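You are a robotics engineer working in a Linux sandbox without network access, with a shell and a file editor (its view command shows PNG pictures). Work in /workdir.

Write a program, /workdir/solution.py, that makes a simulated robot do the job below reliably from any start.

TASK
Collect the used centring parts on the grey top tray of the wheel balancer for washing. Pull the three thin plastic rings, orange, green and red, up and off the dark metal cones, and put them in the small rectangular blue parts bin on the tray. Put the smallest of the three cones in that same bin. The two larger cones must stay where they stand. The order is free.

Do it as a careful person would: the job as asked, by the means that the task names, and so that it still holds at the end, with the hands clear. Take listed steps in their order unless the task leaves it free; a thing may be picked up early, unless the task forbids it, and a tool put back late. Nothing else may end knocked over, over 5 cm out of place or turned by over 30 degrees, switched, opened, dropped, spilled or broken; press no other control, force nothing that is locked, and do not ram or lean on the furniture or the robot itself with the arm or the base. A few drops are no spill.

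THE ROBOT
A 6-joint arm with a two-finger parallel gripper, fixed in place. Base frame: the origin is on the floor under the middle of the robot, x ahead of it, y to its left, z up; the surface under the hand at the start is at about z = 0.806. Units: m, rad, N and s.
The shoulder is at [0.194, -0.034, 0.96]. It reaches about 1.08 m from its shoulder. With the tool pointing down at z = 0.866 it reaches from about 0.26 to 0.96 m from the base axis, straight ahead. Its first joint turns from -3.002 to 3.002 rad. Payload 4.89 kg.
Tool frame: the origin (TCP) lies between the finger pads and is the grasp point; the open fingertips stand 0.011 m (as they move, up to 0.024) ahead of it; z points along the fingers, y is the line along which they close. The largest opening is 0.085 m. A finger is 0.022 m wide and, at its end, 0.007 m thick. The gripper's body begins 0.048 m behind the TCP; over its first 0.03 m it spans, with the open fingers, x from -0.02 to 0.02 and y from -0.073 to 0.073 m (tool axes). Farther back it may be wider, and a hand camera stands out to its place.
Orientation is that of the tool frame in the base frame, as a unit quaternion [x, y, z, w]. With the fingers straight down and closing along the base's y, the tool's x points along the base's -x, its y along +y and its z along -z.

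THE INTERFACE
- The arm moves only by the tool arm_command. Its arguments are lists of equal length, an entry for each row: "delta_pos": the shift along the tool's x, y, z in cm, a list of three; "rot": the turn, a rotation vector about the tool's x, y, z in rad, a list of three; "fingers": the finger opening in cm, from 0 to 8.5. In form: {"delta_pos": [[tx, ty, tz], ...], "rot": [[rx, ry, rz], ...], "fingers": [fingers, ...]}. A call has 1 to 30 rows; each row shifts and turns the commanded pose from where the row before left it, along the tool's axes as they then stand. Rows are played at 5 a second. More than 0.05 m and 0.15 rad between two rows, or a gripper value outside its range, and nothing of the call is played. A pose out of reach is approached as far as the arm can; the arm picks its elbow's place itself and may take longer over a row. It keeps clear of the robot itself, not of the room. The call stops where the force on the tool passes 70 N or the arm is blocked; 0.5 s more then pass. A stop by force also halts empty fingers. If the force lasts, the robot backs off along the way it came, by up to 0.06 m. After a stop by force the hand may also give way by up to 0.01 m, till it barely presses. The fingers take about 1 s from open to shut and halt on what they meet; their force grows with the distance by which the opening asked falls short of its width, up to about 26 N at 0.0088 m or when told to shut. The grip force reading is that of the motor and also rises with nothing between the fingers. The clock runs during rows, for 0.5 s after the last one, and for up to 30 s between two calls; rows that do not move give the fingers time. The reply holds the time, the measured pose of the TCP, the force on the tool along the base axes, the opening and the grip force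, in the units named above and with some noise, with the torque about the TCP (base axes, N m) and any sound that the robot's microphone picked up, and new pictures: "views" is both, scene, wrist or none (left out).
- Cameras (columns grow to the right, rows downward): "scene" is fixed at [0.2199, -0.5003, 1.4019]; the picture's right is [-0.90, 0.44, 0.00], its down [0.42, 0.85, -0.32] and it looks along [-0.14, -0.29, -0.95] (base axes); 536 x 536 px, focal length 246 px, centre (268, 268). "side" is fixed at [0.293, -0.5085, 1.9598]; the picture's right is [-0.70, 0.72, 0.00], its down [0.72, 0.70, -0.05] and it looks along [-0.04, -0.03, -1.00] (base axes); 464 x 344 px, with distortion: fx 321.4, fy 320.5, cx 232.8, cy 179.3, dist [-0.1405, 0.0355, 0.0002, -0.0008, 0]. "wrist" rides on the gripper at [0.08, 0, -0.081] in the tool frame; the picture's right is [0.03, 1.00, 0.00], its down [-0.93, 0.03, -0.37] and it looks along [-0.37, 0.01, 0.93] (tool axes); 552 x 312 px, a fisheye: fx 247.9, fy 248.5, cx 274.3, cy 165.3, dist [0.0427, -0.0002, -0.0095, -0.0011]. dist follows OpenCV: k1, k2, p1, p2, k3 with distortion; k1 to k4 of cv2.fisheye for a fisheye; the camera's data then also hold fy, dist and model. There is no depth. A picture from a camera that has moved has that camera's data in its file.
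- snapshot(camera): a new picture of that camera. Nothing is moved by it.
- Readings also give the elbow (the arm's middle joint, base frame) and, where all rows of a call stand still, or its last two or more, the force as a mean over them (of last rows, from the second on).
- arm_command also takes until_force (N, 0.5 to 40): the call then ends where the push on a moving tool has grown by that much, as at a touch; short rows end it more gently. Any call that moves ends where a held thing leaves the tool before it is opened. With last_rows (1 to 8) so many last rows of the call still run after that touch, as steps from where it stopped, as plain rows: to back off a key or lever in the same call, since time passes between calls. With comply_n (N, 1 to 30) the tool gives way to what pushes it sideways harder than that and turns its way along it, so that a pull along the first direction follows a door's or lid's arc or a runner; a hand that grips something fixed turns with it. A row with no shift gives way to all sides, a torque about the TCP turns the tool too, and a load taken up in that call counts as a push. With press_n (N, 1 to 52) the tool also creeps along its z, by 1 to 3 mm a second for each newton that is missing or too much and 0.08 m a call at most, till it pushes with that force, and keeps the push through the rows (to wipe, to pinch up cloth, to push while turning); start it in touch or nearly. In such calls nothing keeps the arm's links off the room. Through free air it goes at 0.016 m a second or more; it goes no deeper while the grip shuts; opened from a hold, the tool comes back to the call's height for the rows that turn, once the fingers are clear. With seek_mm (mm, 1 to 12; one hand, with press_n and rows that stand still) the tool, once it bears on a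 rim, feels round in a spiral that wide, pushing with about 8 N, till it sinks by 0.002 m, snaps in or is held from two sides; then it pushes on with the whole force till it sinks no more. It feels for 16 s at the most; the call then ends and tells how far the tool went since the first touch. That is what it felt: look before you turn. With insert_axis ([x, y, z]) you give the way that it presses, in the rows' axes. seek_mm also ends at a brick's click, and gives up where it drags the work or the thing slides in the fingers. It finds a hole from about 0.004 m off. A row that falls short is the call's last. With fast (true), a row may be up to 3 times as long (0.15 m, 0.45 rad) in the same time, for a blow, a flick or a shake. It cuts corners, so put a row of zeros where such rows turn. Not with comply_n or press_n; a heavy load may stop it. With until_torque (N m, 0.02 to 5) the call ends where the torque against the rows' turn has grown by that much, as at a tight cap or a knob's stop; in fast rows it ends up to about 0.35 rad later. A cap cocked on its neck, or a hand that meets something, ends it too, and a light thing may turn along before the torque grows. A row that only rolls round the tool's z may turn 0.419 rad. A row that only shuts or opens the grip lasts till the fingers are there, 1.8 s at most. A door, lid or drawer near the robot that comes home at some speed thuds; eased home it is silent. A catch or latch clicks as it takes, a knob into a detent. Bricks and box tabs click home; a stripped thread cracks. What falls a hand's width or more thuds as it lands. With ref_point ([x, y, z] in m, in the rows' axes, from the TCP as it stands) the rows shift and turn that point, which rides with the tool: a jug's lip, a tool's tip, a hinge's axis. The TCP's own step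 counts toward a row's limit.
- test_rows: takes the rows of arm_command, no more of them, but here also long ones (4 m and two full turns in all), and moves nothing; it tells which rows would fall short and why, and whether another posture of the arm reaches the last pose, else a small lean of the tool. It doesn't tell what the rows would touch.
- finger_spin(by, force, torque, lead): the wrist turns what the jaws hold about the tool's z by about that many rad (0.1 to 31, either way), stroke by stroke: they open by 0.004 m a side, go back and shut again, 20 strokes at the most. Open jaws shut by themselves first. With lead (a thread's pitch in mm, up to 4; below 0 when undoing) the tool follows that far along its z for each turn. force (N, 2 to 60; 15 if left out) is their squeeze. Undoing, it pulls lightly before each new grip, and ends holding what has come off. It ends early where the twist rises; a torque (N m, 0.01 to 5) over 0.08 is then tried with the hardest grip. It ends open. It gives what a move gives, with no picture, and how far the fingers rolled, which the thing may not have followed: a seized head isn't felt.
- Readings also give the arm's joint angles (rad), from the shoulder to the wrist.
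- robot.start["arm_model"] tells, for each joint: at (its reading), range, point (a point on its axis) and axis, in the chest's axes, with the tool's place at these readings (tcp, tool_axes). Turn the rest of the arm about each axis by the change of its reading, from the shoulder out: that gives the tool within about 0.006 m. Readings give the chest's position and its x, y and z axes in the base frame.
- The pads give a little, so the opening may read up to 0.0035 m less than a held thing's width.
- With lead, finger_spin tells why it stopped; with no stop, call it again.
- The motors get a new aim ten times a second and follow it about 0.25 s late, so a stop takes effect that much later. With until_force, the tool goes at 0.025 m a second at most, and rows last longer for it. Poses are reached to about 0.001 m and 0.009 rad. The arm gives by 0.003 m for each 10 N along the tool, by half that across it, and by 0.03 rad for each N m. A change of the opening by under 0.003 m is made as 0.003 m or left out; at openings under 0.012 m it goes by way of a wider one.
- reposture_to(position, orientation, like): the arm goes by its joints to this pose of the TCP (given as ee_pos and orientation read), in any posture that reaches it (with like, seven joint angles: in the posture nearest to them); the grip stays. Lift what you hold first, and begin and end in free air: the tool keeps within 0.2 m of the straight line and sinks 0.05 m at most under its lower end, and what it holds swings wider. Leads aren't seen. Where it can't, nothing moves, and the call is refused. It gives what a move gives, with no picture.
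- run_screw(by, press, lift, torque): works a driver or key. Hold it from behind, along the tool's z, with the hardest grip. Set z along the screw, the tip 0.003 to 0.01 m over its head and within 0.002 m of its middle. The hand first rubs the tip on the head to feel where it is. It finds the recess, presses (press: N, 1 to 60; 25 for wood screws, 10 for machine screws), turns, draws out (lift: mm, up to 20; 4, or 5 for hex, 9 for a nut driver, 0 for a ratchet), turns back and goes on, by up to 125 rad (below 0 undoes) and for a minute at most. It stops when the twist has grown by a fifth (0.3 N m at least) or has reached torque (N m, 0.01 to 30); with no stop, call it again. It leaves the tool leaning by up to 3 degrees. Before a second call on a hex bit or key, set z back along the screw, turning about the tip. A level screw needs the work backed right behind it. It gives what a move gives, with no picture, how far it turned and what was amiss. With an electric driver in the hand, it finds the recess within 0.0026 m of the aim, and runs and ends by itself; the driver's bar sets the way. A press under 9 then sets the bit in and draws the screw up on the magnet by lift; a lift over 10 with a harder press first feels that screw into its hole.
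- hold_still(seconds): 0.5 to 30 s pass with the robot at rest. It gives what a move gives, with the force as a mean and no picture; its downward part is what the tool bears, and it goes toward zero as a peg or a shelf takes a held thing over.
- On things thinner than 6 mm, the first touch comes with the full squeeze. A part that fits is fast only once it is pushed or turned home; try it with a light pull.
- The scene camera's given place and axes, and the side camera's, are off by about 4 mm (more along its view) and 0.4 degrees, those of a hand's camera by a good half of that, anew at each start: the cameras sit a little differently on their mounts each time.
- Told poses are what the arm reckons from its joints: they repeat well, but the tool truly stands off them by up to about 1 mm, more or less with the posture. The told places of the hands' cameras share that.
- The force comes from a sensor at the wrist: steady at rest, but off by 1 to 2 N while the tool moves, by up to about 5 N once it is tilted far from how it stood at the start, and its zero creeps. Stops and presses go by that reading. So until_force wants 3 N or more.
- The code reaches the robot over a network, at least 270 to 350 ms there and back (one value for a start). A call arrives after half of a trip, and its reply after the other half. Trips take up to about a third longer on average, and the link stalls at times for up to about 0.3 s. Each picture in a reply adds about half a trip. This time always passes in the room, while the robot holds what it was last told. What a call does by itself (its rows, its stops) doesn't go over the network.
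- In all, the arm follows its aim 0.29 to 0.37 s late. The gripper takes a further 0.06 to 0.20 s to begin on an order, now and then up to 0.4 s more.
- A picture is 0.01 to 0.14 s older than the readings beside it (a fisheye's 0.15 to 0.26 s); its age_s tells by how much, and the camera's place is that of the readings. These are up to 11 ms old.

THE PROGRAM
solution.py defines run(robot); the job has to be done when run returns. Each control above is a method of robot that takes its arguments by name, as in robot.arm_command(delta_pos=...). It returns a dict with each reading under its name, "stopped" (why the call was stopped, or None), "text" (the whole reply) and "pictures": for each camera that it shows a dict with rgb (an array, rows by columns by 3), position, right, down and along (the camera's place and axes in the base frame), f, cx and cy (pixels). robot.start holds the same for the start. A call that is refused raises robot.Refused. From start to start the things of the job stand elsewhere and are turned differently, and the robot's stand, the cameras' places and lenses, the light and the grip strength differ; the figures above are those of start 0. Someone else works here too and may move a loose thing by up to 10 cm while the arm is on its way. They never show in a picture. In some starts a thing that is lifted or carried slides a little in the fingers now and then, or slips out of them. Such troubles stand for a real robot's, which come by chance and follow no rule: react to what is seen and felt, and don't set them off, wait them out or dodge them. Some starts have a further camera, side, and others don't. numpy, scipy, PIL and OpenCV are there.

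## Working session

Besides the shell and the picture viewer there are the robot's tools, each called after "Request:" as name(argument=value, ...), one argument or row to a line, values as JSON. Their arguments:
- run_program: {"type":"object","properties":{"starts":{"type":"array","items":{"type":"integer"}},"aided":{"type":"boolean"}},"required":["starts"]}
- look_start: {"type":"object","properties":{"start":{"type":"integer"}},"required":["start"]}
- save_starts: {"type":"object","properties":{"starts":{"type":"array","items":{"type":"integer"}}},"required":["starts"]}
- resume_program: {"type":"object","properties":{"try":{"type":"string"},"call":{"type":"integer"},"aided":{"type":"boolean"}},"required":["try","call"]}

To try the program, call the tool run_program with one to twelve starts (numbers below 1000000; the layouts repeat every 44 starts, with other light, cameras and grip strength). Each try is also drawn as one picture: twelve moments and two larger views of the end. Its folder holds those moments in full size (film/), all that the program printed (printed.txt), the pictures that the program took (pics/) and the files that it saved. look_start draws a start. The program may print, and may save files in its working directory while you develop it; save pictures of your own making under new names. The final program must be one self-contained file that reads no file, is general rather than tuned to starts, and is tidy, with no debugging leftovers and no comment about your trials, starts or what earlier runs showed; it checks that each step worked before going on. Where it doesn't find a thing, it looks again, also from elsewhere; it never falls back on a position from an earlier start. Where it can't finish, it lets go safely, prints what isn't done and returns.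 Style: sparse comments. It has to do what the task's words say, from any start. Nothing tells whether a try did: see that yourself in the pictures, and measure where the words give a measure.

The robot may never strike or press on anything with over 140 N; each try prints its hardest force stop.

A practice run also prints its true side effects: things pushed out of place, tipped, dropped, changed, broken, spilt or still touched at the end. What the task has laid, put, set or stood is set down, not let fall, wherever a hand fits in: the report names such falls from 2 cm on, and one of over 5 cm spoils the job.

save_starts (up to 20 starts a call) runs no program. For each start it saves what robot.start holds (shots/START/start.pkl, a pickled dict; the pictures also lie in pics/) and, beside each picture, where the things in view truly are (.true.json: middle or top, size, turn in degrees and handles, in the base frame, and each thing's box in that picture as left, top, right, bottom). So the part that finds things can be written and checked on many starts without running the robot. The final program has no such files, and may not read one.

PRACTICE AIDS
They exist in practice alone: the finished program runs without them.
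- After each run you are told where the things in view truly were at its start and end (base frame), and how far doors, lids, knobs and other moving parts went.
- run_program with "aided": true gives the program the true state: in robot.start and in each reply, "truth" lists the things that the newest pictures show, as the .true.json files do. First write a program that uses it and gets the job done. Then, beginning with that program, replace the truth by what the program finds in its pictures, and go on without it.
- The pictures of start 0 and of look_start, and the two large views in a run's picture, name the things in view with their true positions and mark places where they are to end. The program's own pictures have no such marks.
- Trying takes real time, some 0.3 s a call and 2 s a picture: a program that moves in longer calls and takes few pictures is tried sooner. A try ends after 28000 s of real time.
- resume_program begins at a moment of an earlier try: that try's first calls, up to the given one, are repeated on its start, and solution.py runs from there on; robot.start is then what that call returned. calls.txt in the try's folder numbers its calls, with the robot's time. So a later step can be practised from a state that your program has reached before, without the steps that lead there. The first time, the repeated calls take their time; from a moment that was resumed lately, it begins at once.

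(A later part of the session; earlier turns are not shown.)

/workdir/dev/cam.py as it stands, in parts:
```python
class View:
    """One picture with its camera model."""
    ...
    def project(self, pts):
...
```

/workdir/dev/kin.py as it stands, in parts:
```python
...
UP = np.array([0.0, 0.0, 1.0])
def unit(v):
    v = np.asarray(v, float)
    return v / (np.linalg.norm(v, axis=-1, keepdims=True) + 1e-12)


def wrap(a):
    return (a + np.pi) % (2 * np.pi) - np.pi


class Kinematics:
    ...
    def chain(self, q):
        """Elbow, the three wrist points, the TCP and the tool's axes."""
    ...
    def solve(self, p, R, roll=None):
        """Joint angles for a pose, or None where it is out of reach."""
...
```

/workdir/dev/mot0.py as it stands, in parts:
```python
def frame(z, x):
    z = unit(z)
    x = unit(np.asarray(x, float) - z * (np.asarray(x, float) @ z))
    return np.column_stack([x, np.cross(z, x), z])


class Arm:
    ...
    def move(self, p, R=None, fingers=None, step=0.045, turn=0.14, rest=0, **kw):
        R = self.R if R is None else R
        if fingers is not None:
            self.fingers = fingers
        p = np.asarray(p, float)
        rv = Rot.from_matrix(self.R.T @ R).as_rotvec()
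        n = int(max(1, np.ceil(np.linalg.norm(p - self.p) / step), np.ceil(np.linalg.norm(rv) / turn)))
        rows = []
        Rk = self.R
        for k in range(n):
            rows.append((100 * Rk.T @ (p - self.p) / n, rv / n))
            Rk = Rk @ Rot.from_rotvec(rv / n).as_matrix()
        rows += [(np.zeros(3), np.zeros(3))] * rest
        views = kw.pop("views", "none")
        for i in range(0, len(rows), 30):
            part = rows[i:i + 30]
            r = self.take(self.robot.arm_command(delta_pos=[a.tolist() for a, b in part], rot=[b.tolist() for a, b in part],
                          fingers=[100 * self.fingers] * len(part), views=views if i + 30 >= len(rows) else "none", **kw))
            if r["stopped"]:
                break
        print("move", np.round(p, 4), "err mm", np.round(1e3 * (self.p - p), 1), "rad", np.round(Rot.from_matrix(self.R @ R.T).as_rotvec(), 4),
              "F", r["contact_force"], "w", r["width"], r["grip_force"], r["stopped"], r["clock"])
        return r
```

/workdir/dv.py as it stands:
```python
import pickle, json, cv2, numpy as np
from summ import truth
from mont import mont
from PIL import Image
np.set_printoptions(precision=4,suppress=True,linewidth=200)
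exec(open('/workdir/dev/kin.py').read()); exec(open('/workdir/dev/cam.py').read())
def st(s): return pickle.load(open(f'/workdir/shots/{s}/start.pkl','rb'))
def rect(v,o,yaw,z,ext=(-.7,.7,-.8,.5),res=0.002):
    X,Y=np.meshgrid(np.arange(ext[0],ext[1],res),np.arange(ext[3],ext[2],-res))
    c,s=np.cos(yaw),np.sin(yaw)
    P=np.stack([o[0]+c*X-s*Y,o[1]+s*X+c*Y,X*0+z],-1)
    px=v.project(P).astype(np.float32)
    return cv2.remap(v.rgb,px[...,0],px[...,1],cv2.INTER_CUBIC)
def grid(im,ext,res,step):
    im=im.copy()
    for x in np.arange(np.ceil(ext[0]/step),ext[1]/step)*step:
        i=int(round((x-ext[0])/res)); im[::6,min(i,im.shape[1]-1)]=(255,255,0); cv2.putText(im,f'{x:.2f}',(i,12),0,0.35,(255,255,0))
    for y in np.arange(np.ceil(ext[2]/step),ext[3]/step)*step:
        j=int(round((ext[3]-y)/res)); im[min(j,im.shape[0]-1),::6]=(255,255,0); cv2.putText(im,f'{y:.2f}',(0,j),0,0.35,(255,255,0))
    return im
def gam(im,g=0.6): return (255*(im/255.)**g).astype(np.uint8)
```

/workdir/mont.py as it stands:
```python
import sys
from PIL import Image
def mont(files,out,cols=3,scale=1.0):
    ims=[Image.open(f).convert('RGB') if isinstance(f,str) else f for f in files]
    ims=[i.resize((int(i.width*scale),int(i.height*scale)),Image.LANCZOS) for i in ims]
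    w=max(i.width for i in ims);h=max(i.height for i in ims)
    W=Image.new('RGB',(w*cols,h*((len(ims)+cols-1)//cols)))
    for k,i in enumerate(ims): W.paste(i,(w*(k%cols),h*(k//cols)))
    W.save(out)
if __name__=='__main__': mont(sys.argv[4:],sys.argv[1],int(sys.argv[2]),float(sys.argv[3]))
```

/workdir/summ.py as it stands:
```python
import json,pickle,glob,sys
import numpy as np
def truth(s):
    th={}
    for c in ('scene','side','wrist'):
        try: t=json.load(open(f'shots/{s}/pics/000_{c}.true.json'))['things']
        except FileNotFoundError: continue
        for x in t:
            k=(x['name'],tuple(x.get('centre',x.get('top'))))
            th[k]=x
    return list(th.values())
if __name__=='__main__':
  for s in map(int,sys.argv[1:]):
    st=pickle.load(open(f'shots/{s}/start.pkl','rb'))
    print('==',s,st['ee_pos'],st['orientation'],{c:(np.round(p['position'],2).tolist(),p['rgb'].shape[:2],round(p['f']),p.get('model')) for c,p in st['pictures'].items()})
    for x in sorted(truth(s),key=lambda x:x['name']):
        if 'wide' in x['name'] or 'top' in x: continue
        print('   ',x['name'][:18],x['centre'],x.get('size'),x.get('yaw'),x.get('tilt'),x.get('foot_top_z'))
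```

View /workdir/pics/a.png

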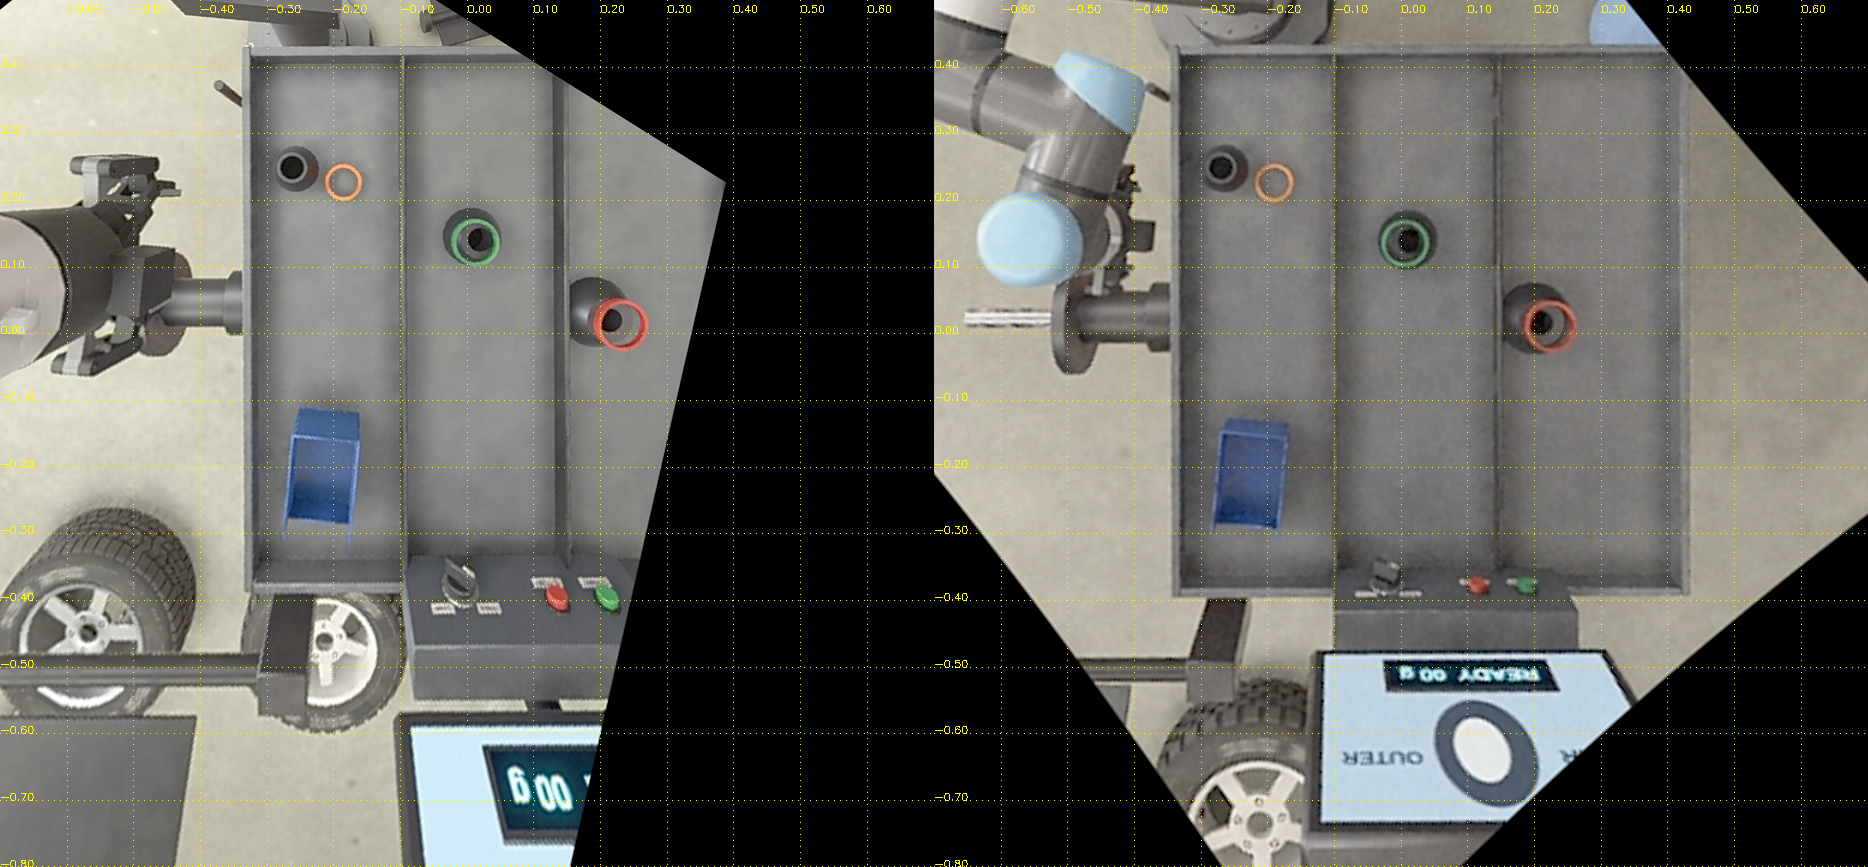

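```bash
cd /workdir; cat > dev/ex3.py <<'E'

import pickle
def run(robot):
    a = Arm(robot)
    log = []
    yaw = 0.1
    ex = np.array([np.cos(yaw), np.sin(yaw), 0]); ey = np.array([-np.sin(yaw), np.cos(yaw), 0]); o = np.array([0.41, -0.70, 0.806])
    W = lambda x, y, z: o + x * ex + y * ey + (z + 0.024) * UP
    R = frame([0, 0, -1], ey)
    out = []
    def probe(name, p0, p1):
        a.move(W(p0[0], p0[1], 0.1), R, fingers=0.0)
        a.move(W(*p0), R, rest=1, step=0.03)
        r = a.move(W(*p1), R, until_force=3, step=0.003)
        d = a.p - o
        out.append(("PROBE", name, np.round([d @ ex, d @ ey, d[2] - 0.024], 4), bool(r["stopped"]), r["contact_force"]))
        a.move(W(*p0), R)
        a.move(W(p0[0], p0[1], 0.1), R)
    probe("left", (-0.30, 0.35, 0.01), (-0.35, 0.35, 0.01))
    probe("left top", (-0.34, 0.30, 0.06), (-0.34, 0.30, 0.02))
    probe("left", (-0.30, -0.05, 0.01), (-0.35, -0.05, 0.01))
    probe("front", (-0.2, 0.37, 0.01), (-0.2, 0.43, 0.01))
    probe("d1-", (-0.13, 0.35, 0.01), (-0.09, 0.35, 0.01))
    probe("d1-", (-0.13, -0.05, 0.01), (-0.09, -0.05, 0.01))
    probe("d1+", (-0.06, -0.05, 0.01), (-0.11, -0.05, 0.01))
    probe("d1 top", (-0.1, -0.05, 0.06), (-0.1, -0.05, 0.01))
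    probe("d2-", (0.11, 0.3, 0.01), (0.16, 0.3, 0.01))
    probe("d2+", (0.18, 0.3, 0.01), (0.13, 0.3, 0.01))
    probe("front", (0.3, 0.37, 0.01), (0.3, 0.43, 0.01))
    probe("right", (0.37, 0.35, 0.01), (0.42, 0.35, 0.01))
    for x, y, z, d in ((0.1, 0.1, 0.3, [0, -0.7, -1]), (-0.2, 0.0, 0.3, [0.3, -0.7, -1]), (-0.05, -0.1, 0.2, [0.1, -0.8, -1]), (-0.3, -0.15, 0.25, [0.3, -0.6, -1])):
        log.append(a.move(W(x, y, z), frame(d, ey), fingers=0.085, rest=2, views="wrist"))
    a.move([0.4, -0.3, 1.1], frame([0, 0, -1], [-1, 0, 0]))
    for o_ in out: print(*o_)
    def test(qs):
        p, R = a.p, a.R
        dp, rv = [], []
        for q in qs:
            P, R2 = a.kin.chain(q)
            dp.append((100 * R.T @ (P[-1] - p)).tolist()); rv.append(Rot.from_matrix(R.T @ R2).as_rotvec().tolist())
            p, R = P[-1], R2
        return robot.test_rows(delta_pos=dp, rot=rv, fingers=[8.5] * len(dp))["text"]
    q = np.array(a.r["joint angles"])[[0, 1, 3, 4, 5, 6]]
    for sg in (-1, 1):
      for r in (0.35, 0.6, 0.85):
        q1 = a.kin.solve(np.array([r, 0, 0.95]), a.R)
        qs = []
        for q0 in np.concatenate([[0, 1.0], np.arange(1.3, 2.6, 0.1)]):
            q1 = q1.copy(); q1[0] = sg * q0; qs.append(q1)
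        try: print("TEST q0", sg, r, test(qs)[:200])
        except Exception as e: print(e)
    for ang in (-1.5, -0.7, 0, 0.7):
      for roll in (0, 1.57, 3.0, -1.57):
        u = np.array([np.cos(ang), np.sin(ang), 0])
        qs = []
        for r in np.arange(0.44, 0.18, -0.02):
            q1 = a.kin.solve(np.array([0.06, 0, 0.83]) + r * u, a.R); q1[5] = roll; qs.append(q1)
        q2 = (q + qs[0]) / 2
        print("TEST near", ang, roll, test([q2] + qs)[:160])
    pickle.dump(log, open("log.pkl", "wb"))
E
cat dev/kin.py dev/mot0.py dev/ex3.py | sed 's/^        print("move"/        0 and print("move"/' > solution.py
```

```text
(no output)
```

Request:
run_program(
  starts=[0],
)

```text
start 0: the program ran to its end; ended at 154 s after 89 calls; force stops 0; side effects: none; picture: runs/006_start0/film.png
truly, at the start (base frame, m): hub ring middle [0.407, -0.564, 0.853], turned 13.0 degrees; blue weight bin top [0.209, -0.936, 0.809], turned 0.0 degrees; hub ring middle [0.63, -0.669, 0.853], turned -130.0 degrees; hub ring middle [0.2, -0.491, 0.811], turned 58.0 degrees; blue weight bin middle [0.209, -0.936, 0.841], turned 0.0 degrees; eighty millimetre centring cone middle [0.12, -0.478, 0.827], turned 4.0 degrees; one hundred millimetre centring cone middle [0.412, -0.561, 0.827], turned -94.0 degrees; one hundred twenty millimetre centring cone middle [0.619, -0.663, 0.827], turned 140.0 degrees; wide wheel balancer distance arm middle [0.018, -0.373, 0.809], slid to -0.0 (shut 0.0, open 0.18); wide wheel balancer shaft middle [-0.098, -0.747, 0.706], turned to -0.0 degrees (shut 0.0, open 360.0)
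truly, at the end (base frame, m): hub ring middle [0.407, -0.564, 0.853], turned 13.0 degrees; blue weight bin top [0.209, -0.936, 0.809], turned 0.0 degrees; hub ring middle [0.63, -0.669, 0.853], turned -130.0 degrees; hub ring middle [0.2, -0.491, 0.811], turned 58.0 degrees; blue weight bin middle [0.209, -0.936, 0.841], turned 0.0 degrees; eighty millimetre centring cone middle [0.122, -0.426, 0.827], turned 4.0 degrees; one hundred millimetre centring cone middle [0.412, -0.561, 0.827], turned -94.0 degrees; one hundred twenty millimetre centring cone middle [0.619, -0.663, 0.827], turned 140.0 degrees
truly, parts that move: wide wheel balancer distance arm slides from 0 (shut) to 180 (open) mm: -0 at the start, -0 to -0 on the way, -0 at the end; wide wheel balancer shaft turns from 0 (shut) to 360 (open) degrees: -0 at the start, -0 to -0 on the way, -0 at the end; wide wheel balancer clamp switch turns from 0 (shut) to 90 (open) degrees: -0 at the start, -0 to -0 on the way, -0 at the end; wide wheel balancer stop button slides from 0 (shut) to 4 (open) mm: -0 at the start, -0 to -0 on the way, -0 at the end; wide wheel balancer start button slides from 0 (shut) to 4 (open) mm: -0 at the start, -0 to -0 on the way, -0 at the end
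 near -1.5 3.0 would fall short: row 6, 7, 8, 9, 10, 11, 12, 13, 14 (row 6: the arm would meet the robot's body; short by 0.021 m and 0.017 rad; no clear posture reaches the l
TEST near -1.5 -1.57 would fall short: row 6, 7, 8, 9, 10, 11, 12, 13, 14 (row 6: the arm would meet the robot's body; short by 0.021 m and 0.017 rad; no clear posture reaches the l
TEST near -0.7 0 would fall short: row 12, 13, 14 (row 12: the arm would meet the robot's body; short by 0.004 m and 0.017 rad; no clear posture reaches the last pose from here;
TEST near -0.7 1.57 would fall short: row 12, 13, 14 (row 12: the arm would meet the robot's body; short by 0.004 m and 0.017 rad; no clear posture reaches the last pose from here;
TEST near -0.7 3.0 would fall short: row 13, 14 (row 13: the arm would meet the robot's body; short by 0.023 m and 0.07 rad; another posture of the arm reaches the last pose)
TEST near -0.7 -1.57 would fall short: row 12, 13, 14 (row 12: the arm would meet the robot's body; short by 0.004 m and 0.017 rad; no clear posture reaches the last pose from here;
TEST near 0 0 would fall short: row 13, 14 (row 13: the arm would meet the robot's body; short by 0.023 m and 0.07 rad; no clear posture reaches the last pose from here; it d
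TEST near 0 1.57 would fall short: row 13, 14 (row 13: the arm would meet the robot's body; short by 0.023 m and 0.07 rad; no clear posture reaches the last pose from here; it d
TEST near 0 3.0 would fall short: row 13, 14 (row 13: the arm would meet the robot's body; short by 0.023 m and 0.07 rad; no clear posture reaches the last pose from here; it d
TEST near 0 -1.57 would fall short: row 13, 14 (row 13: the arm would meet the robot's body; short by 0.023 m and 0.07 rad; no clear posture reaches the last pose from here; it d
TEST near 0.7 0 would fall short: row 13, 14 (row 13: the arm would meet the robot's body; short by 0.021 m and 0.07 rad; no clear posture reaches the last pose from here; it d
TEST near 0.7 1.57 would fall short: row 13, 14 (row 13: the arm would meet the robot's body; short by 0.021 m and 0.07 rad; no clear posture reaches the last pose from here; it d
TEST near 0.7 3.0 would fall short: row 13, 14 (row 13: the arm would meet the robot's body; short by 0.021 m and 0.07 rad; no clear posture reaches the last pose from here; it d
TEST near 0.7 -1.57 would fall short: row 13, 14 (row 13: the arm would meet the robot's body; short by 0.021 m and 0.07 rad; no clear posture reaches the last pose from here; it d
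```

```bash
cd /workdir; cut -c1-175 runs/006_start0/printed.txt | head -20; python3 mont.py pics/a.png 2 1.6 $(ls runs/006_start0/pics/*wrist.png | tail -4)
```

```text
PROBE left [-0.3067  0.321   0.1267] False [-0.4, -0.5, -0.3]
PROBE left top [-0.3332  0.3023  0.0403] True [-0.1, 0.5, 0.9]
PROBE left [-0.3171 -0.0503  0.0106] True [0.5, 0.7, -0.1]
PROBE front [-0.2004  0.4089  0.0104] True [0.3, -1.0, -0.5]
PROBE d1- [-0.1141  0.3493  0.0099] True [-1.2, 0.4, -0.6]
PROBE d1- [-0.1147 -0.0502  0.0095] True [-0.3, 0.3, -0.1]
PROBE d1+ [-0.0814 -0.0499  0.0097] True [0.9, 1.1, 0.2]
PROBE d1 top [-0.0989 -0.0503  0.0351] True [-0.6, 0.1, -0.1]
PROBE d2- [0.136  0.3002 0.0104] True [-0.9, 0.6, -0.6]
PROBE d2+ [0.1695 0.2986 0.0096] True [0.8, 0.1, 0.1]
PROBE front [0.2998 0.408  0.0101] True [0.0, -0.6, -0.1]
PROBE right [0.41   0.3504 0.01  ] True [-0.1, 1.0, -0.3]
TEST q0 -1 0.35 would fall short: row 10, 11, 12, 13, 14, 15 (row 10: the arm would meet the robot's body; short by 0.01 m and 0.035 rad; no clear posture reaches the last pos
TEST q0 -1 0.6 would fall short: row 11, 12, 13, 14, 15 (row 11: the arm would meet the robot's body; short by 0.055 m and 0.105 rad; no clear posture reaches the last pose fr
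TEST q0 -1 0.85 would fall short: row 11, 12, 13, 14, 15 (row 11: the arm would meet the robot's body; short by 0.015 m and 0.017 rad; no clear posture reaches the last pose f
TEST q0 1 0.35 would fall short: row 2, 3, 4, 5, 6, 7, 8, 9, 10, 11, 12, 13, 14, 15 (row 2: the arm would meet the robot's body; short by 0.125 m and 0.454 rad; no clear postu
TEST q0 1 0.6 would fall short: row 12, 13, 14, 15 (row 12: the arm would meet the robot's body; short by 0.016 m and 0.035 rad; no clear posture reaches the last pose from he
TEST q0 1 0.85 would fall short: row 12, 13, 14, 15 (row 12: the arm would meet the robot's body; short by 0.026 m and 0.035 rad; no clear posture reaches the last pose from h
TEST near -1.5 0 would fall short: row 6, 7, 8, 9, 10, 11, 12, 13, 14 (row 6: the arm would meet the robot's body; short by 0.021 m and 0.017 rad; no clear posture reaches the
TEST near -1.5 1.57 would fall short: row 6, 7, 8, 9, 10, 11, 12, 13, 14 (row 6: the arm would meet the robot's body; short by 0.021 m and 0.017 rad; no clear posture reaches 
```

View /workdir/pics/a.png

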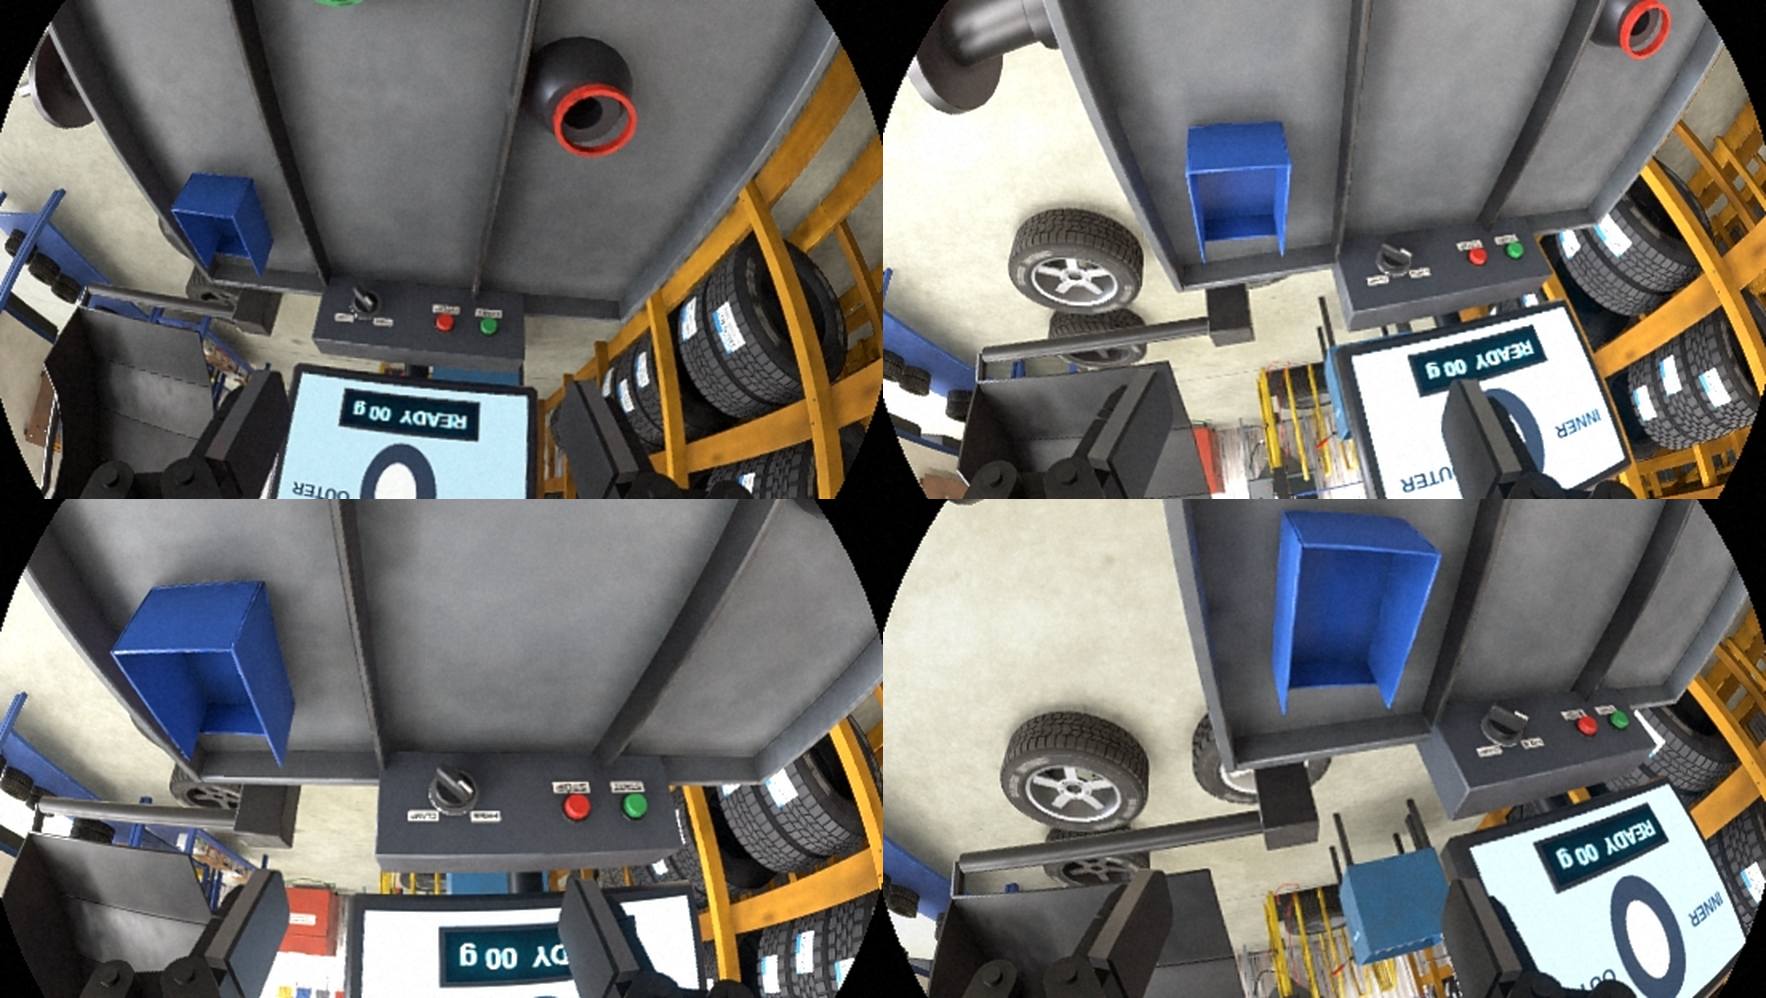

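```bash
cd /workdir; cat > dev/ex4.py <<'E'

import pickle
def run(robot):
    a = Arm(robot)
    log = []
    cam = robot.start["pictures"]["scene"]
    a.move([0.3, -0.65, 1.05], frame([0.2, -0.6, -1], [-1, 0, 0]))
    z = unit([0.25, -1, -0.05])
    p = cam["position"] + [0, 0, -0.25] + 0.06 * z
    for x, f in (([-1, 0, 0], 0.085), ([0, 0, -1], 0.085), ([0, 0, -1], 0.03), ([0, 0, -1], 0.0), ([-1, 0, 0], 0.0), ([0, 0, 1], 0.0)):
        log.append(a.move(p, frame(z, np.array(x) + [-0.15, 0, 0] if x[2] == 1 else x), fingers=f, rest=6, views="both"))
    pickle.dump(log, open("log.pkl", "wb"))
E
cat dev/kin.py dev/mot0.py dev/ex4.py > solution.py
```

```text
(no output)
```

Request:
run_program(
  starts=[0],
  aided=true,
)

```text
start 0: the program ran to its end; ended at 26 s after 7 calls; force stops 0; side effects: none; picture: runs/007_start0/film.png
truly, at the start (base frame, m): hub ring middle [0.407, -0.564, 0.853], turned 13.0 degrees; blue weight bin top [0.209, -0.936, 0.809], turned 0.0 degrees; hub ring middle [0.63, -0.669, 0.853], turned -130.0 degrees; hub ring middle [0.2, -0.491, 0.811], turned 58.0 degrees; blue weight bin middle [0.209, -0.936, 0.841], turned 0.0 degrees; eighty millimetre centring cone middle [0.12, -0.478, 0.827], turned 4.0 degrees; one hundred millimetre centring cone middle [0.412, -0.561, 0.827], turned -94.0 degrees; one hundred twenty millimetre centring cone middle [0.619, -0.663, 0.827], turned 140.0 degrees; wide wheel balancer distance arm middle [0.018, -0.373, 0.809], slid to -0.0 (shut 0.0, open 0.18); wide wheel balancer shaft middle [-0.098, -0.747, 0.706], turned to -0.0 degrees (shut 0.0, open 360.0)
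truly, at the end (base frame, m): hub ring middle [0.407, -0.564, 0.853], turned 13.0 degrees; blue weight bin top [0.209, -0.936, 0.809], turned 0.0 degrees; hub ring middle [0.63, -0.669, 0.853], turned -130.0 degrees; hub ring middle [0.2, -0.491, 0.811], turned 58.0 degrees; blue weight bin middle [0.209, -0.936, 0.841], turned 0.0 degrees; eighty millimetre centring cone middle [0.12, -0.478, 0.827], turned 4.0 degrees; one hundred millimetre centring cone middle [0.412, -0.561, 0.827], turned -94.0 degrees; one hundred twenty millimetre centring cone middle [0.619, -0.663, 0.827], turned 140.0 degrees; wide wheel balancer distance arm middle [0.018, -0.373, 0.809], slid to -0.0 (shut 0.0, open 0.18)
truly, parts that move: wide wheel balancer distance arm slides from 0 (shut) to 180 (open) mm: -0 at the start, -0 to -0 on the way, -0 at the end; wide wheel balancer shaft turns from 0 (shut) to 360 (open) degrees: -0 at the start, -0 to -0 on the way, -0 at the end
move [ 0.3  -0.65  1.05] err mm [0.  0.5 0. ] rad [-0.0001  0.001  -0.0016] F [2.3, -0.1, 3.4] w 0.0852 0.0 None 2.1
move [ 0.2344 -0.5584  1.149 ] err mm [-0.6 -0.6 -0.2] rad [0.0055 0.0011 0.0021] F [7.5, -3.0, 6.8] w 0.0852 0.0 None 5.8
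move [ 0.2344 -0.5584  1.149 ] err mm [ 0.4 -0.5  0.2] rad [-0.0038 -0.0024 -0.0003] F [7.0, -3.2, 6.9] w 0.0852 0.1 None 10.7
move [ 0.2344 -0.5584  1.149 ] err mm [ 0.4 -0.6 -0.1] rad [-0.003  -0.0013  0.0006] F [6.7, -3.5, 7.4] w 0.0304 0.0 None 13.3
move [ 0.2344 -0.5584  1.149 ] err mm [-0.1  0.8  0.1] rad [-0.003  -0.0013  0.0006] F [6.8, -2.9, 7.2] w 0.0 18.4 None 16.0
move [ 0.2344 -0.5584  1.149 ] err mm [ 0.4 -0.2 -0.2] rad [ 0.0025  0.0022 -0.0021] F [6.8, -3.1, 7.5] w 0.0 18.5 None 20.8
move [ 0.2344 -0.5584  1.149 ] err mm [ 0.1 -0.6  0. ] rad [ 0.0065 -0.0014  0.0002] F [7.5, -3.3, 7.0] w 0.0 19.0 None 25.6
```

```bash
cd /workdir; cat > t_grip.py <<'E'
from dv import *
L=pickle.load(open('runs/007_start0/log.pkl','rb'))
ims=[]
for i,ax in ((4,0),(1,1),(2,1),(3,1)):
    r=L[i]; v=View(r['pictures']['scene']); R=Rot.from_quat(r['orientation']).as_matrix(); p=np.array(r['ee_pos'])
    res=0.0004; ext=(-.06,.13,-.2,.04) if ax==0 else (-.09,.09,-.2,.04)
    A,Z=np.meshgrid(np.arange(ext[0],ext[1],res),np.arange(ext[3],ext[2],-res))
    P=p+A[...,None]*R[:,ax]+Z[...,None]*R[:,2]
    px=v.project(P).astype(np.float32)
    im=gam(cv2.remap(v.rgb,px[...,0],px[...,1],cv2.INTER_CUBIC),0.55)
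    ims.append(Image.fromarray(grid(im,ext,res,0.02)))
mont(ims,'pics/a.png',4)
E
python3 t_grip.py
```

```text
(no output)
```

View /workdir/pics/a.png

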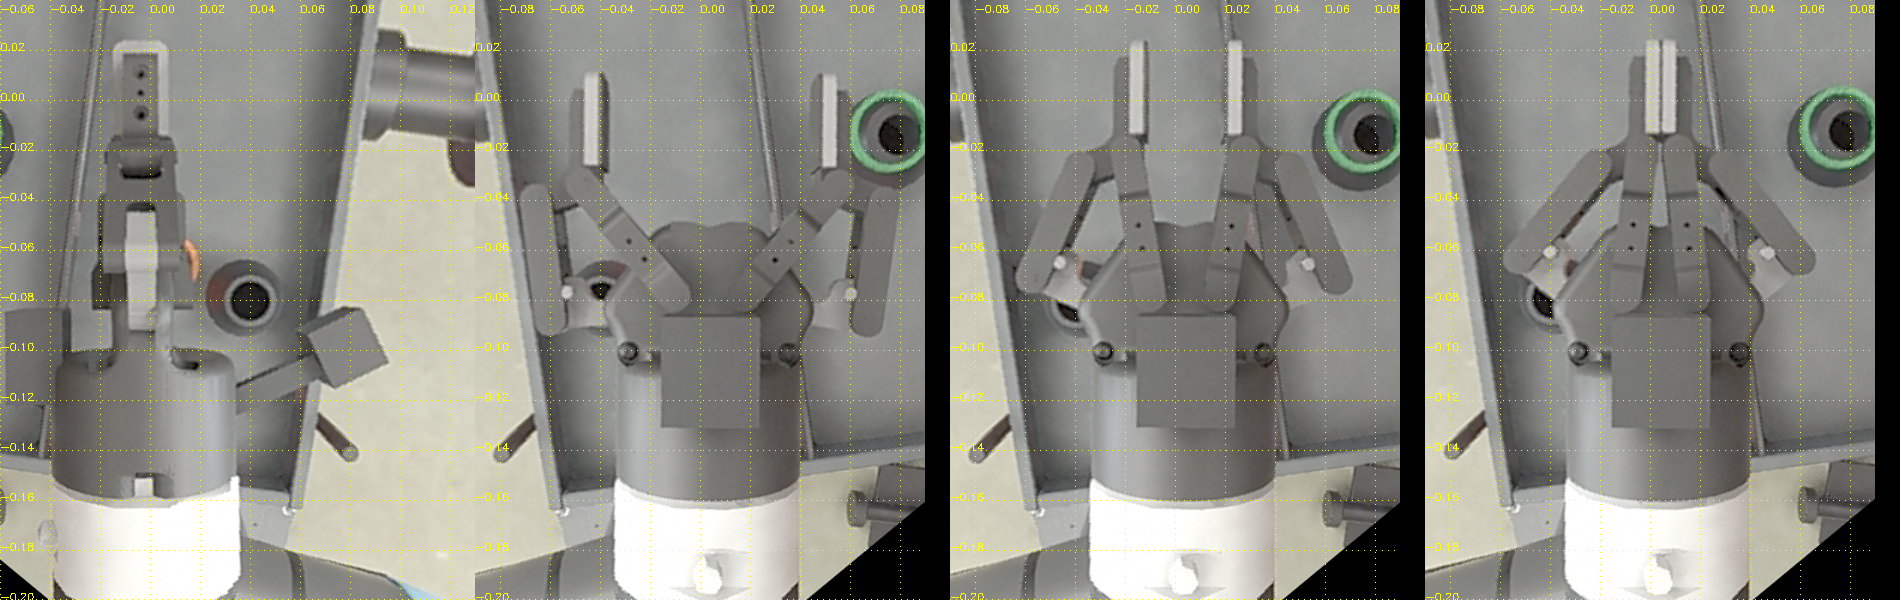

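```bash
cd /workdir; cat > t_tray.py <<'E'
from dv import *
import time
from scipy.optimize import minimize
HX,HY=0.389,0.41
DIV=(-0.1444,0.1064)
def rotz(a): c,s=np.cos(a),np.sin(a); return np.array([[c,-s,0],[s,c,0],[0,0,1.]])
def sample(img,px):
    sh=px.shape[:-1]; px=px.reshape(-1,2).astype(np.float32); n=len(px); w=1024
    pad=(-n)%w
    px=np.concatenate([px,np.zeros((pad,2),np.float32)]).reshape(-1,w,2)
    o=cv2.remap(img,px,None,cv2.INTER_LINEAR,borderMode=cv2.BORDER_CONSTANT)
    return o.reshape((-1,)+img.shape[2:])[:n].reshape(sh+img.shape[2:])
def coarse(views,floor=0.81):
    res=0.01
    xs=np.arange(-0.7,1.7,res/2); ys=np.arange(-1.7,1.7,res/2)
    X,Y=np.meshgrid(xs,ys); P=np.stack([X,Y,X*0+floor+0.03],-1)
    F=0
    for v in views:
        px=v.project(P)
        g=np.log(v.rgb.astype(np.float32).mean(2)+15)
        seen=cv2.erode((sample(np.ones_like(g),px)>0.99).astype(np.float32),np.ones((7,7)))
        g=cv2.GaussianBlur(sample(g,px),(0,0),0.8)
        gx,gy=cv2.Sobel(g,cv2.CV_32F,1,0)/8,cv2.Sobel(g,cv2.CV_32F,0,1)/8
        m=gx*gx+gy*gy
        f=np.stack([gx*gx-gy*gy,2*gx*gy,m],-1)/(m+0.025**2)[...,None]
        f[...,2]=0.3-f[...,2]
        f=cv2.GaussianBlur(f*seen[...,None],(0,0),1.5)
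        F=F+f[::2,::2]
    t=np.arange(-60,61)*res; U,V=np.meshgrid(t,t)
    out=[]
    for yaw in np.radians(np.arange(0,360,2.5)):
        x=np.cos(yaw)*U+np.sin(yaw)*V; y=-np.sin(yaw)*U+np.cos(yaw)*V
        ridge=lambda d:np.exp(-(d/0.012)**2)
        lx=sum(ridge(x-k) for k in (-HX+.01,HX-.01)+DIV)*(abs(y)<HY)
        ly=ridge(abs(y)-HY+.01)*(abs(x)<HX)
        flat=(abs(x)<HX-.035)&(abs(y)<HY-.035)&(np.minimum(abs(x-DIV[0]),abs(x-DIV[1]))>0.03)
        T=np.stack([(lx-ly)*np.cos(2*yaw),(lx-ly)*np.sin(2*yaw),0.3*flat],-1).astype(np.float32)
        S=cv2.matchTemplate(F,T,cv2.TM_CCORR)
        j,i=np.unravel_index(S.argmax(),S.shape)
        out.append((S[j,i],xs[2*(i+60)],ys[2*(j+60)],yaw))
    out=np.array(out); b=out[out[:,0].argmax()]
    second=out[abs(wrap(out[:,3]-b[3]))>0.3]; s2=second[second[:,0].argmax()]
    return b,s2
if __name__=='__main__':
  res={}
  for s in range(60):
    S=st(s); t=time.time()
    b,s2=coarse([View(S['pictures']['scene'])]); b2,s22=coarse([View(S['pictures']['side'])])
    print(s,b.round(2),(s2[0]/b[0]).round(2),np.degrees(wrap(s2[3]-b[3])).round(),'|',(b2-b)[1:].round(2),(s22[0]/b2[0]).round(2))
    res[s]=b[1:]
  print(time.time()-t)
  pickle.dump(res,open('tray0.pkl','wb'))
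E
python3 t_tray.py
```

```text
0 [269.34   0.46  -0.68   0.09] 0.66 -180.0 | [-0.01  0.    0.  ] 0.88
1 [406.51   0.56  -0.4    2.36] 0.94 -178.0 | [ 0.   -0.01  0.  ] 0.91
2 [420.72   0.46  -0.68   0.04] 0.65 -180.0 | [ 0.27 -0.01  0.  ] 0.93
3 [445.59   0.41  -0.7    6.2 ] 0.81 178.0 | [ 0.01  0.   -0.04] 0.94
4 [385.1    0.47  -0.67   6.24] 0.78 -180.0 | [ 0.01 -0.01  0.  ] 0.97
5 [437.41   0.6   -0.77   6.2 ] 0.91 -180.0 | [-0.25  0.02  0.  ] 0.95
6 [345.84   0.69  -0.04   0.04] 0.98 -180.0 | [0.   0.   3.14] 0.85
7 [449.18   0.41  -0.78   6.2 ] 0.7 -180.0 | [0.01 0.   0.  ] 0.95
8 [366.52   0.46  -0.68   0.09] 0.65 -180.0 | [0.02 0.01 3.14] 0.99
9 [256.65   0.46  -0.75   0.  ] 0.83 178.0 | [-0.01  0.02  3.14] 0.91
10 [407.43   0.37  -0.71   6.24] 0.68 -178.0 | [ 0.27 -0.04  0.  ] 0.9
11 [475.58   0.41  -0.69   6.2 ] 0.58 -180.0 | [0.01 0.   0.  ] 1.0
12 [397.23   0.69   0.57   1.61] 0.93 -180.0 | [ 0.02 -0.27 -0.04] 0.99
13 [256.27   0.58  -0.76   6.15] 0.93 -178.0 | [ 0.   -0.02  0.  ] 0.88
14 [383.17   0.72   0.25   1.48] 0.65 -180.0 | [0.04 0.29 0.  ] 0.87
15 [503.96   0.81  -0.11   0.83] 0.73 -180.0 | [0.19 0.21 0.  ] 0.95
16 [501.75   0.75  -0.25   0.87] 0.71 -180.0 | [-0.39 -0.7   1.57] 0.98
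17 [463.31   0.39  -0.69   6.24] 0.78 -180.0 | [0.01 0.   0.  ] 0.94
18 [426.32   0.39  -0.73   6.24] 0.97 -180.0 | [ 0.26 -0.03 -0.04] 0.95
19 [486.27   0.52  -0.62   0.09] 0.79 -180.0 | [ 0.01 -0.01  0.  ] 0.91
20 [378.67   0.61  -0.79   6.15] 0.99 -178.0 | [-0.25  0.03  0.04] 0.95
21 [435.65   0.38  -0.71   6.2 ] 0.67 -180.0 | [ 0.    0.01 -3.14] 0.99
22 [396.88   0.53  -0.65   0.13] 0.63 -180.0 | [0. 0. 0.] 0.93
23 [428.55   0.44  -0.68   6.24] 0.67 -180.0 | [0.01 0.   0.  ] 0.88
24 [392.06   0.41  -0.69   6.24] 0.92 -180.0 | [0.27 0.   0.  ] 0.82
25 [402.58   0.69   0.83   1.61] 0.83 178.0 | [ 0.14 -1.06 -1.61] 0.99
26 [378.49   0.53  -0.58   0.09] 0.86 -180.0 | [-0.25 -0.06  3.14] 0.96
27 [373.54   0.42  -0.68   0.  ] 0.93 178.0 | [0.01 0.   0.  ] 0.81
28 [379.83   0.37  -0.71   6.24] 0.78 -180.0 | [0. 0. 0.] 0.98
29 [407.62   0.46  -0.72   0.04] 0.76 -180.0 | [ 0.25  0.   -0.04] 0.91
30 [398.51   0.34  -0.78   3.05] 0.96 -180.0 | [ 0.27 -0.03  3.14] 0.94
31 [307.95   0.47  -0.68   0.09] 0.88 -180.0 | [0.01 0.   0.  ] 0.94
32 [417.49   0.46  -0.64   0.04] 0.88 -180.0 | [-0.01  0.    3.14] 0.96
33 [438.42   0.36  -0.68   6.2 ] 0.7 -180.0 | [ 0.26 -0.04  0.  ] 0.93
34 [400.76   0.59  -0.73   6.15] 0.9 -178.0 | [-0.23  0.02  0.  ] 0.86
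35 [412.87   0.4   -0.72   6.24] 0.7 -180.0 | [-0.28  0.01 -3.19] 0.94
36 [467.09   0.51  -0.65   0.09] 0.68 -180.0 | [ 0.   -0.01  3.14] 0.99
37 [420.71   0.6   -0.78   3.1 ] 0.99 -180.0 | [-0.24  0.03  3.14] 0.96
38 [425.03   0.5   -0.66   0.04] 0.88 -180.0 | [0.01 0.01 0.  ] 0.99
39 [349.81   0.64  -0.73   3.05] 0.91 -180.0 | [ 0.03 -0.02  3.14] 0.77
40 [460.34   0.51  -0.73   0.04] 0.84 -180.0 | [-0.01  0.01  0.  ] 0.99
41 [386.46   0.48  -0.62   0.09] 0.78 -178.0 | [0.27 0.03 0.04] 0.97
42 [350.95   0.35  -0.76   6.2 ] 0.61 -180.0 | [0. 0. 0.] 0.89
43 [351.73   0.44  -0.73   6.24] 0.8 -180.0 | [-0.01 -0.03  0.  ] 0.96
44 [423.57   0.45  -0.67   0.09] 0.56 -180.0 | [0.24 0.01 0.  ] 0.88
45 [439.4    0.55  -0.41   2.36] 0.95 -180.0 | [0.01 0.   0.  ] 0.86
46 [399.05   0.47  -0.69   0.04] 0.95 -180.0 | [0. 0. 0.] 0.78
47 [406.54   0.42  -0.71   6.15] 0.78 -180.0 | [-0.01  0.    0.  ] 0.96
48 [455.24   0.47  -0.67   6.24] 0.75 -180.0 | [0.01 0.   0.  ] 0.92
49 [279.78   0.35  -0.74   6.2 ] 0.68 -180.0 | [-0.01 -0.01 -3.14] 0.97
50 [328.29   0.43  -0.06   3.19] 0.99 -180.0 | [0.26 0.02 0.  ] 0.88
51 [471.63   0.41  -0.77   6.2 ] 0.61 -180.0 | [ 0.26 -0.03 -0.04] 0.93
52 [473.51   0.48  -0.68   0.09] 0.6 -180.0 | [0.27 0.02 0.  ] 0.94
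53 [483.79   0.47  -0.74   0.  ] 0.63 -180.0 | [-0.01  0.    3.14] 1.0
54 [429.07   0.37  -0.72   6.24] 0.64 -180.0 | [ 0.25 -0.01  0.  ] 0.86
55 [416.28   0.43  -0.69   6.2 ] 0.99 -180.0 | [-0.02 -0.01 -3.14] 0.96
56 [373.96   0.69   0.31   1.57] 0.96 -178.0 | [ 0.02 -0.02  3.19] 1.0
57 [266.77   0.33  -0.73   6.2 ] 0.94 -180.0 | [0.   0.01 0.  ] 0.93
58 [352.22   0.47  -1.1    6.2 ] 0.97 90.0 | [ 0.28  1.62 -4.71] 0.84
59 [448.07   0.8   -0.1    0.83] 0.65 -180.0 | [0.   0.   3.14] 1.0
1.5100271701812744
```

```bash
cd /workdir; cat > t_mon.py <<'E'
from t_tray import *
tr=pickle.load(open('tray0.pkl','rb'))
ims=[]
boxes=[((-0.145,0.2),(-0.47,-0.389),(0,0.125)),((-0.17,0.23),(-0.50,-0.43),(0.16,0.50)),((-0.75,-0.38),(-0.75,-0.45),(0.0,0.7))]
def draw(im,v,o,yaw,k):
    R=rotz(yaw)
    def line(a,b,c):
        P=np.linspace(a,b,20)@R.T+o
        cv2.polylines(im,[((v.project(P)+.5)*k).astype(np.int32)],False,c,1)
    for bx in boxes+[((-HX,HX),(-HY,HY),(.04,.04))]:
        for ax in range(3):
            for i in (0,1):
                for j in (0,1):
                    a=np.zeros(3);a[(ax+1)%3]=bx[(ax+1)%3][i];a[(ax+2)%3]=bx[(ax+2)%3][j];b=a.copy();a[ax],b[ax]=bx[ax]
                    line(a,b,(255,0,255))
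for s in (2,3,5,8,11,1):
    S=st(s); v=View(S['pictures']['scene']); z=[x for x in truth(s) if 'cone' in x['name']][0]['foot_top_z'][0]
    k=1.2
    im=cv2.resize(gam(v.rgb,.7),None,fx=k,fy=k); draw(im,v,np.r_[tr[s][:2],z],tr[s][2],k); ims.append(Image.fromarray(im))
mont(ims,'pics/a.png',3)
E
python3 t_mon.py
```

```text
(no output)
```

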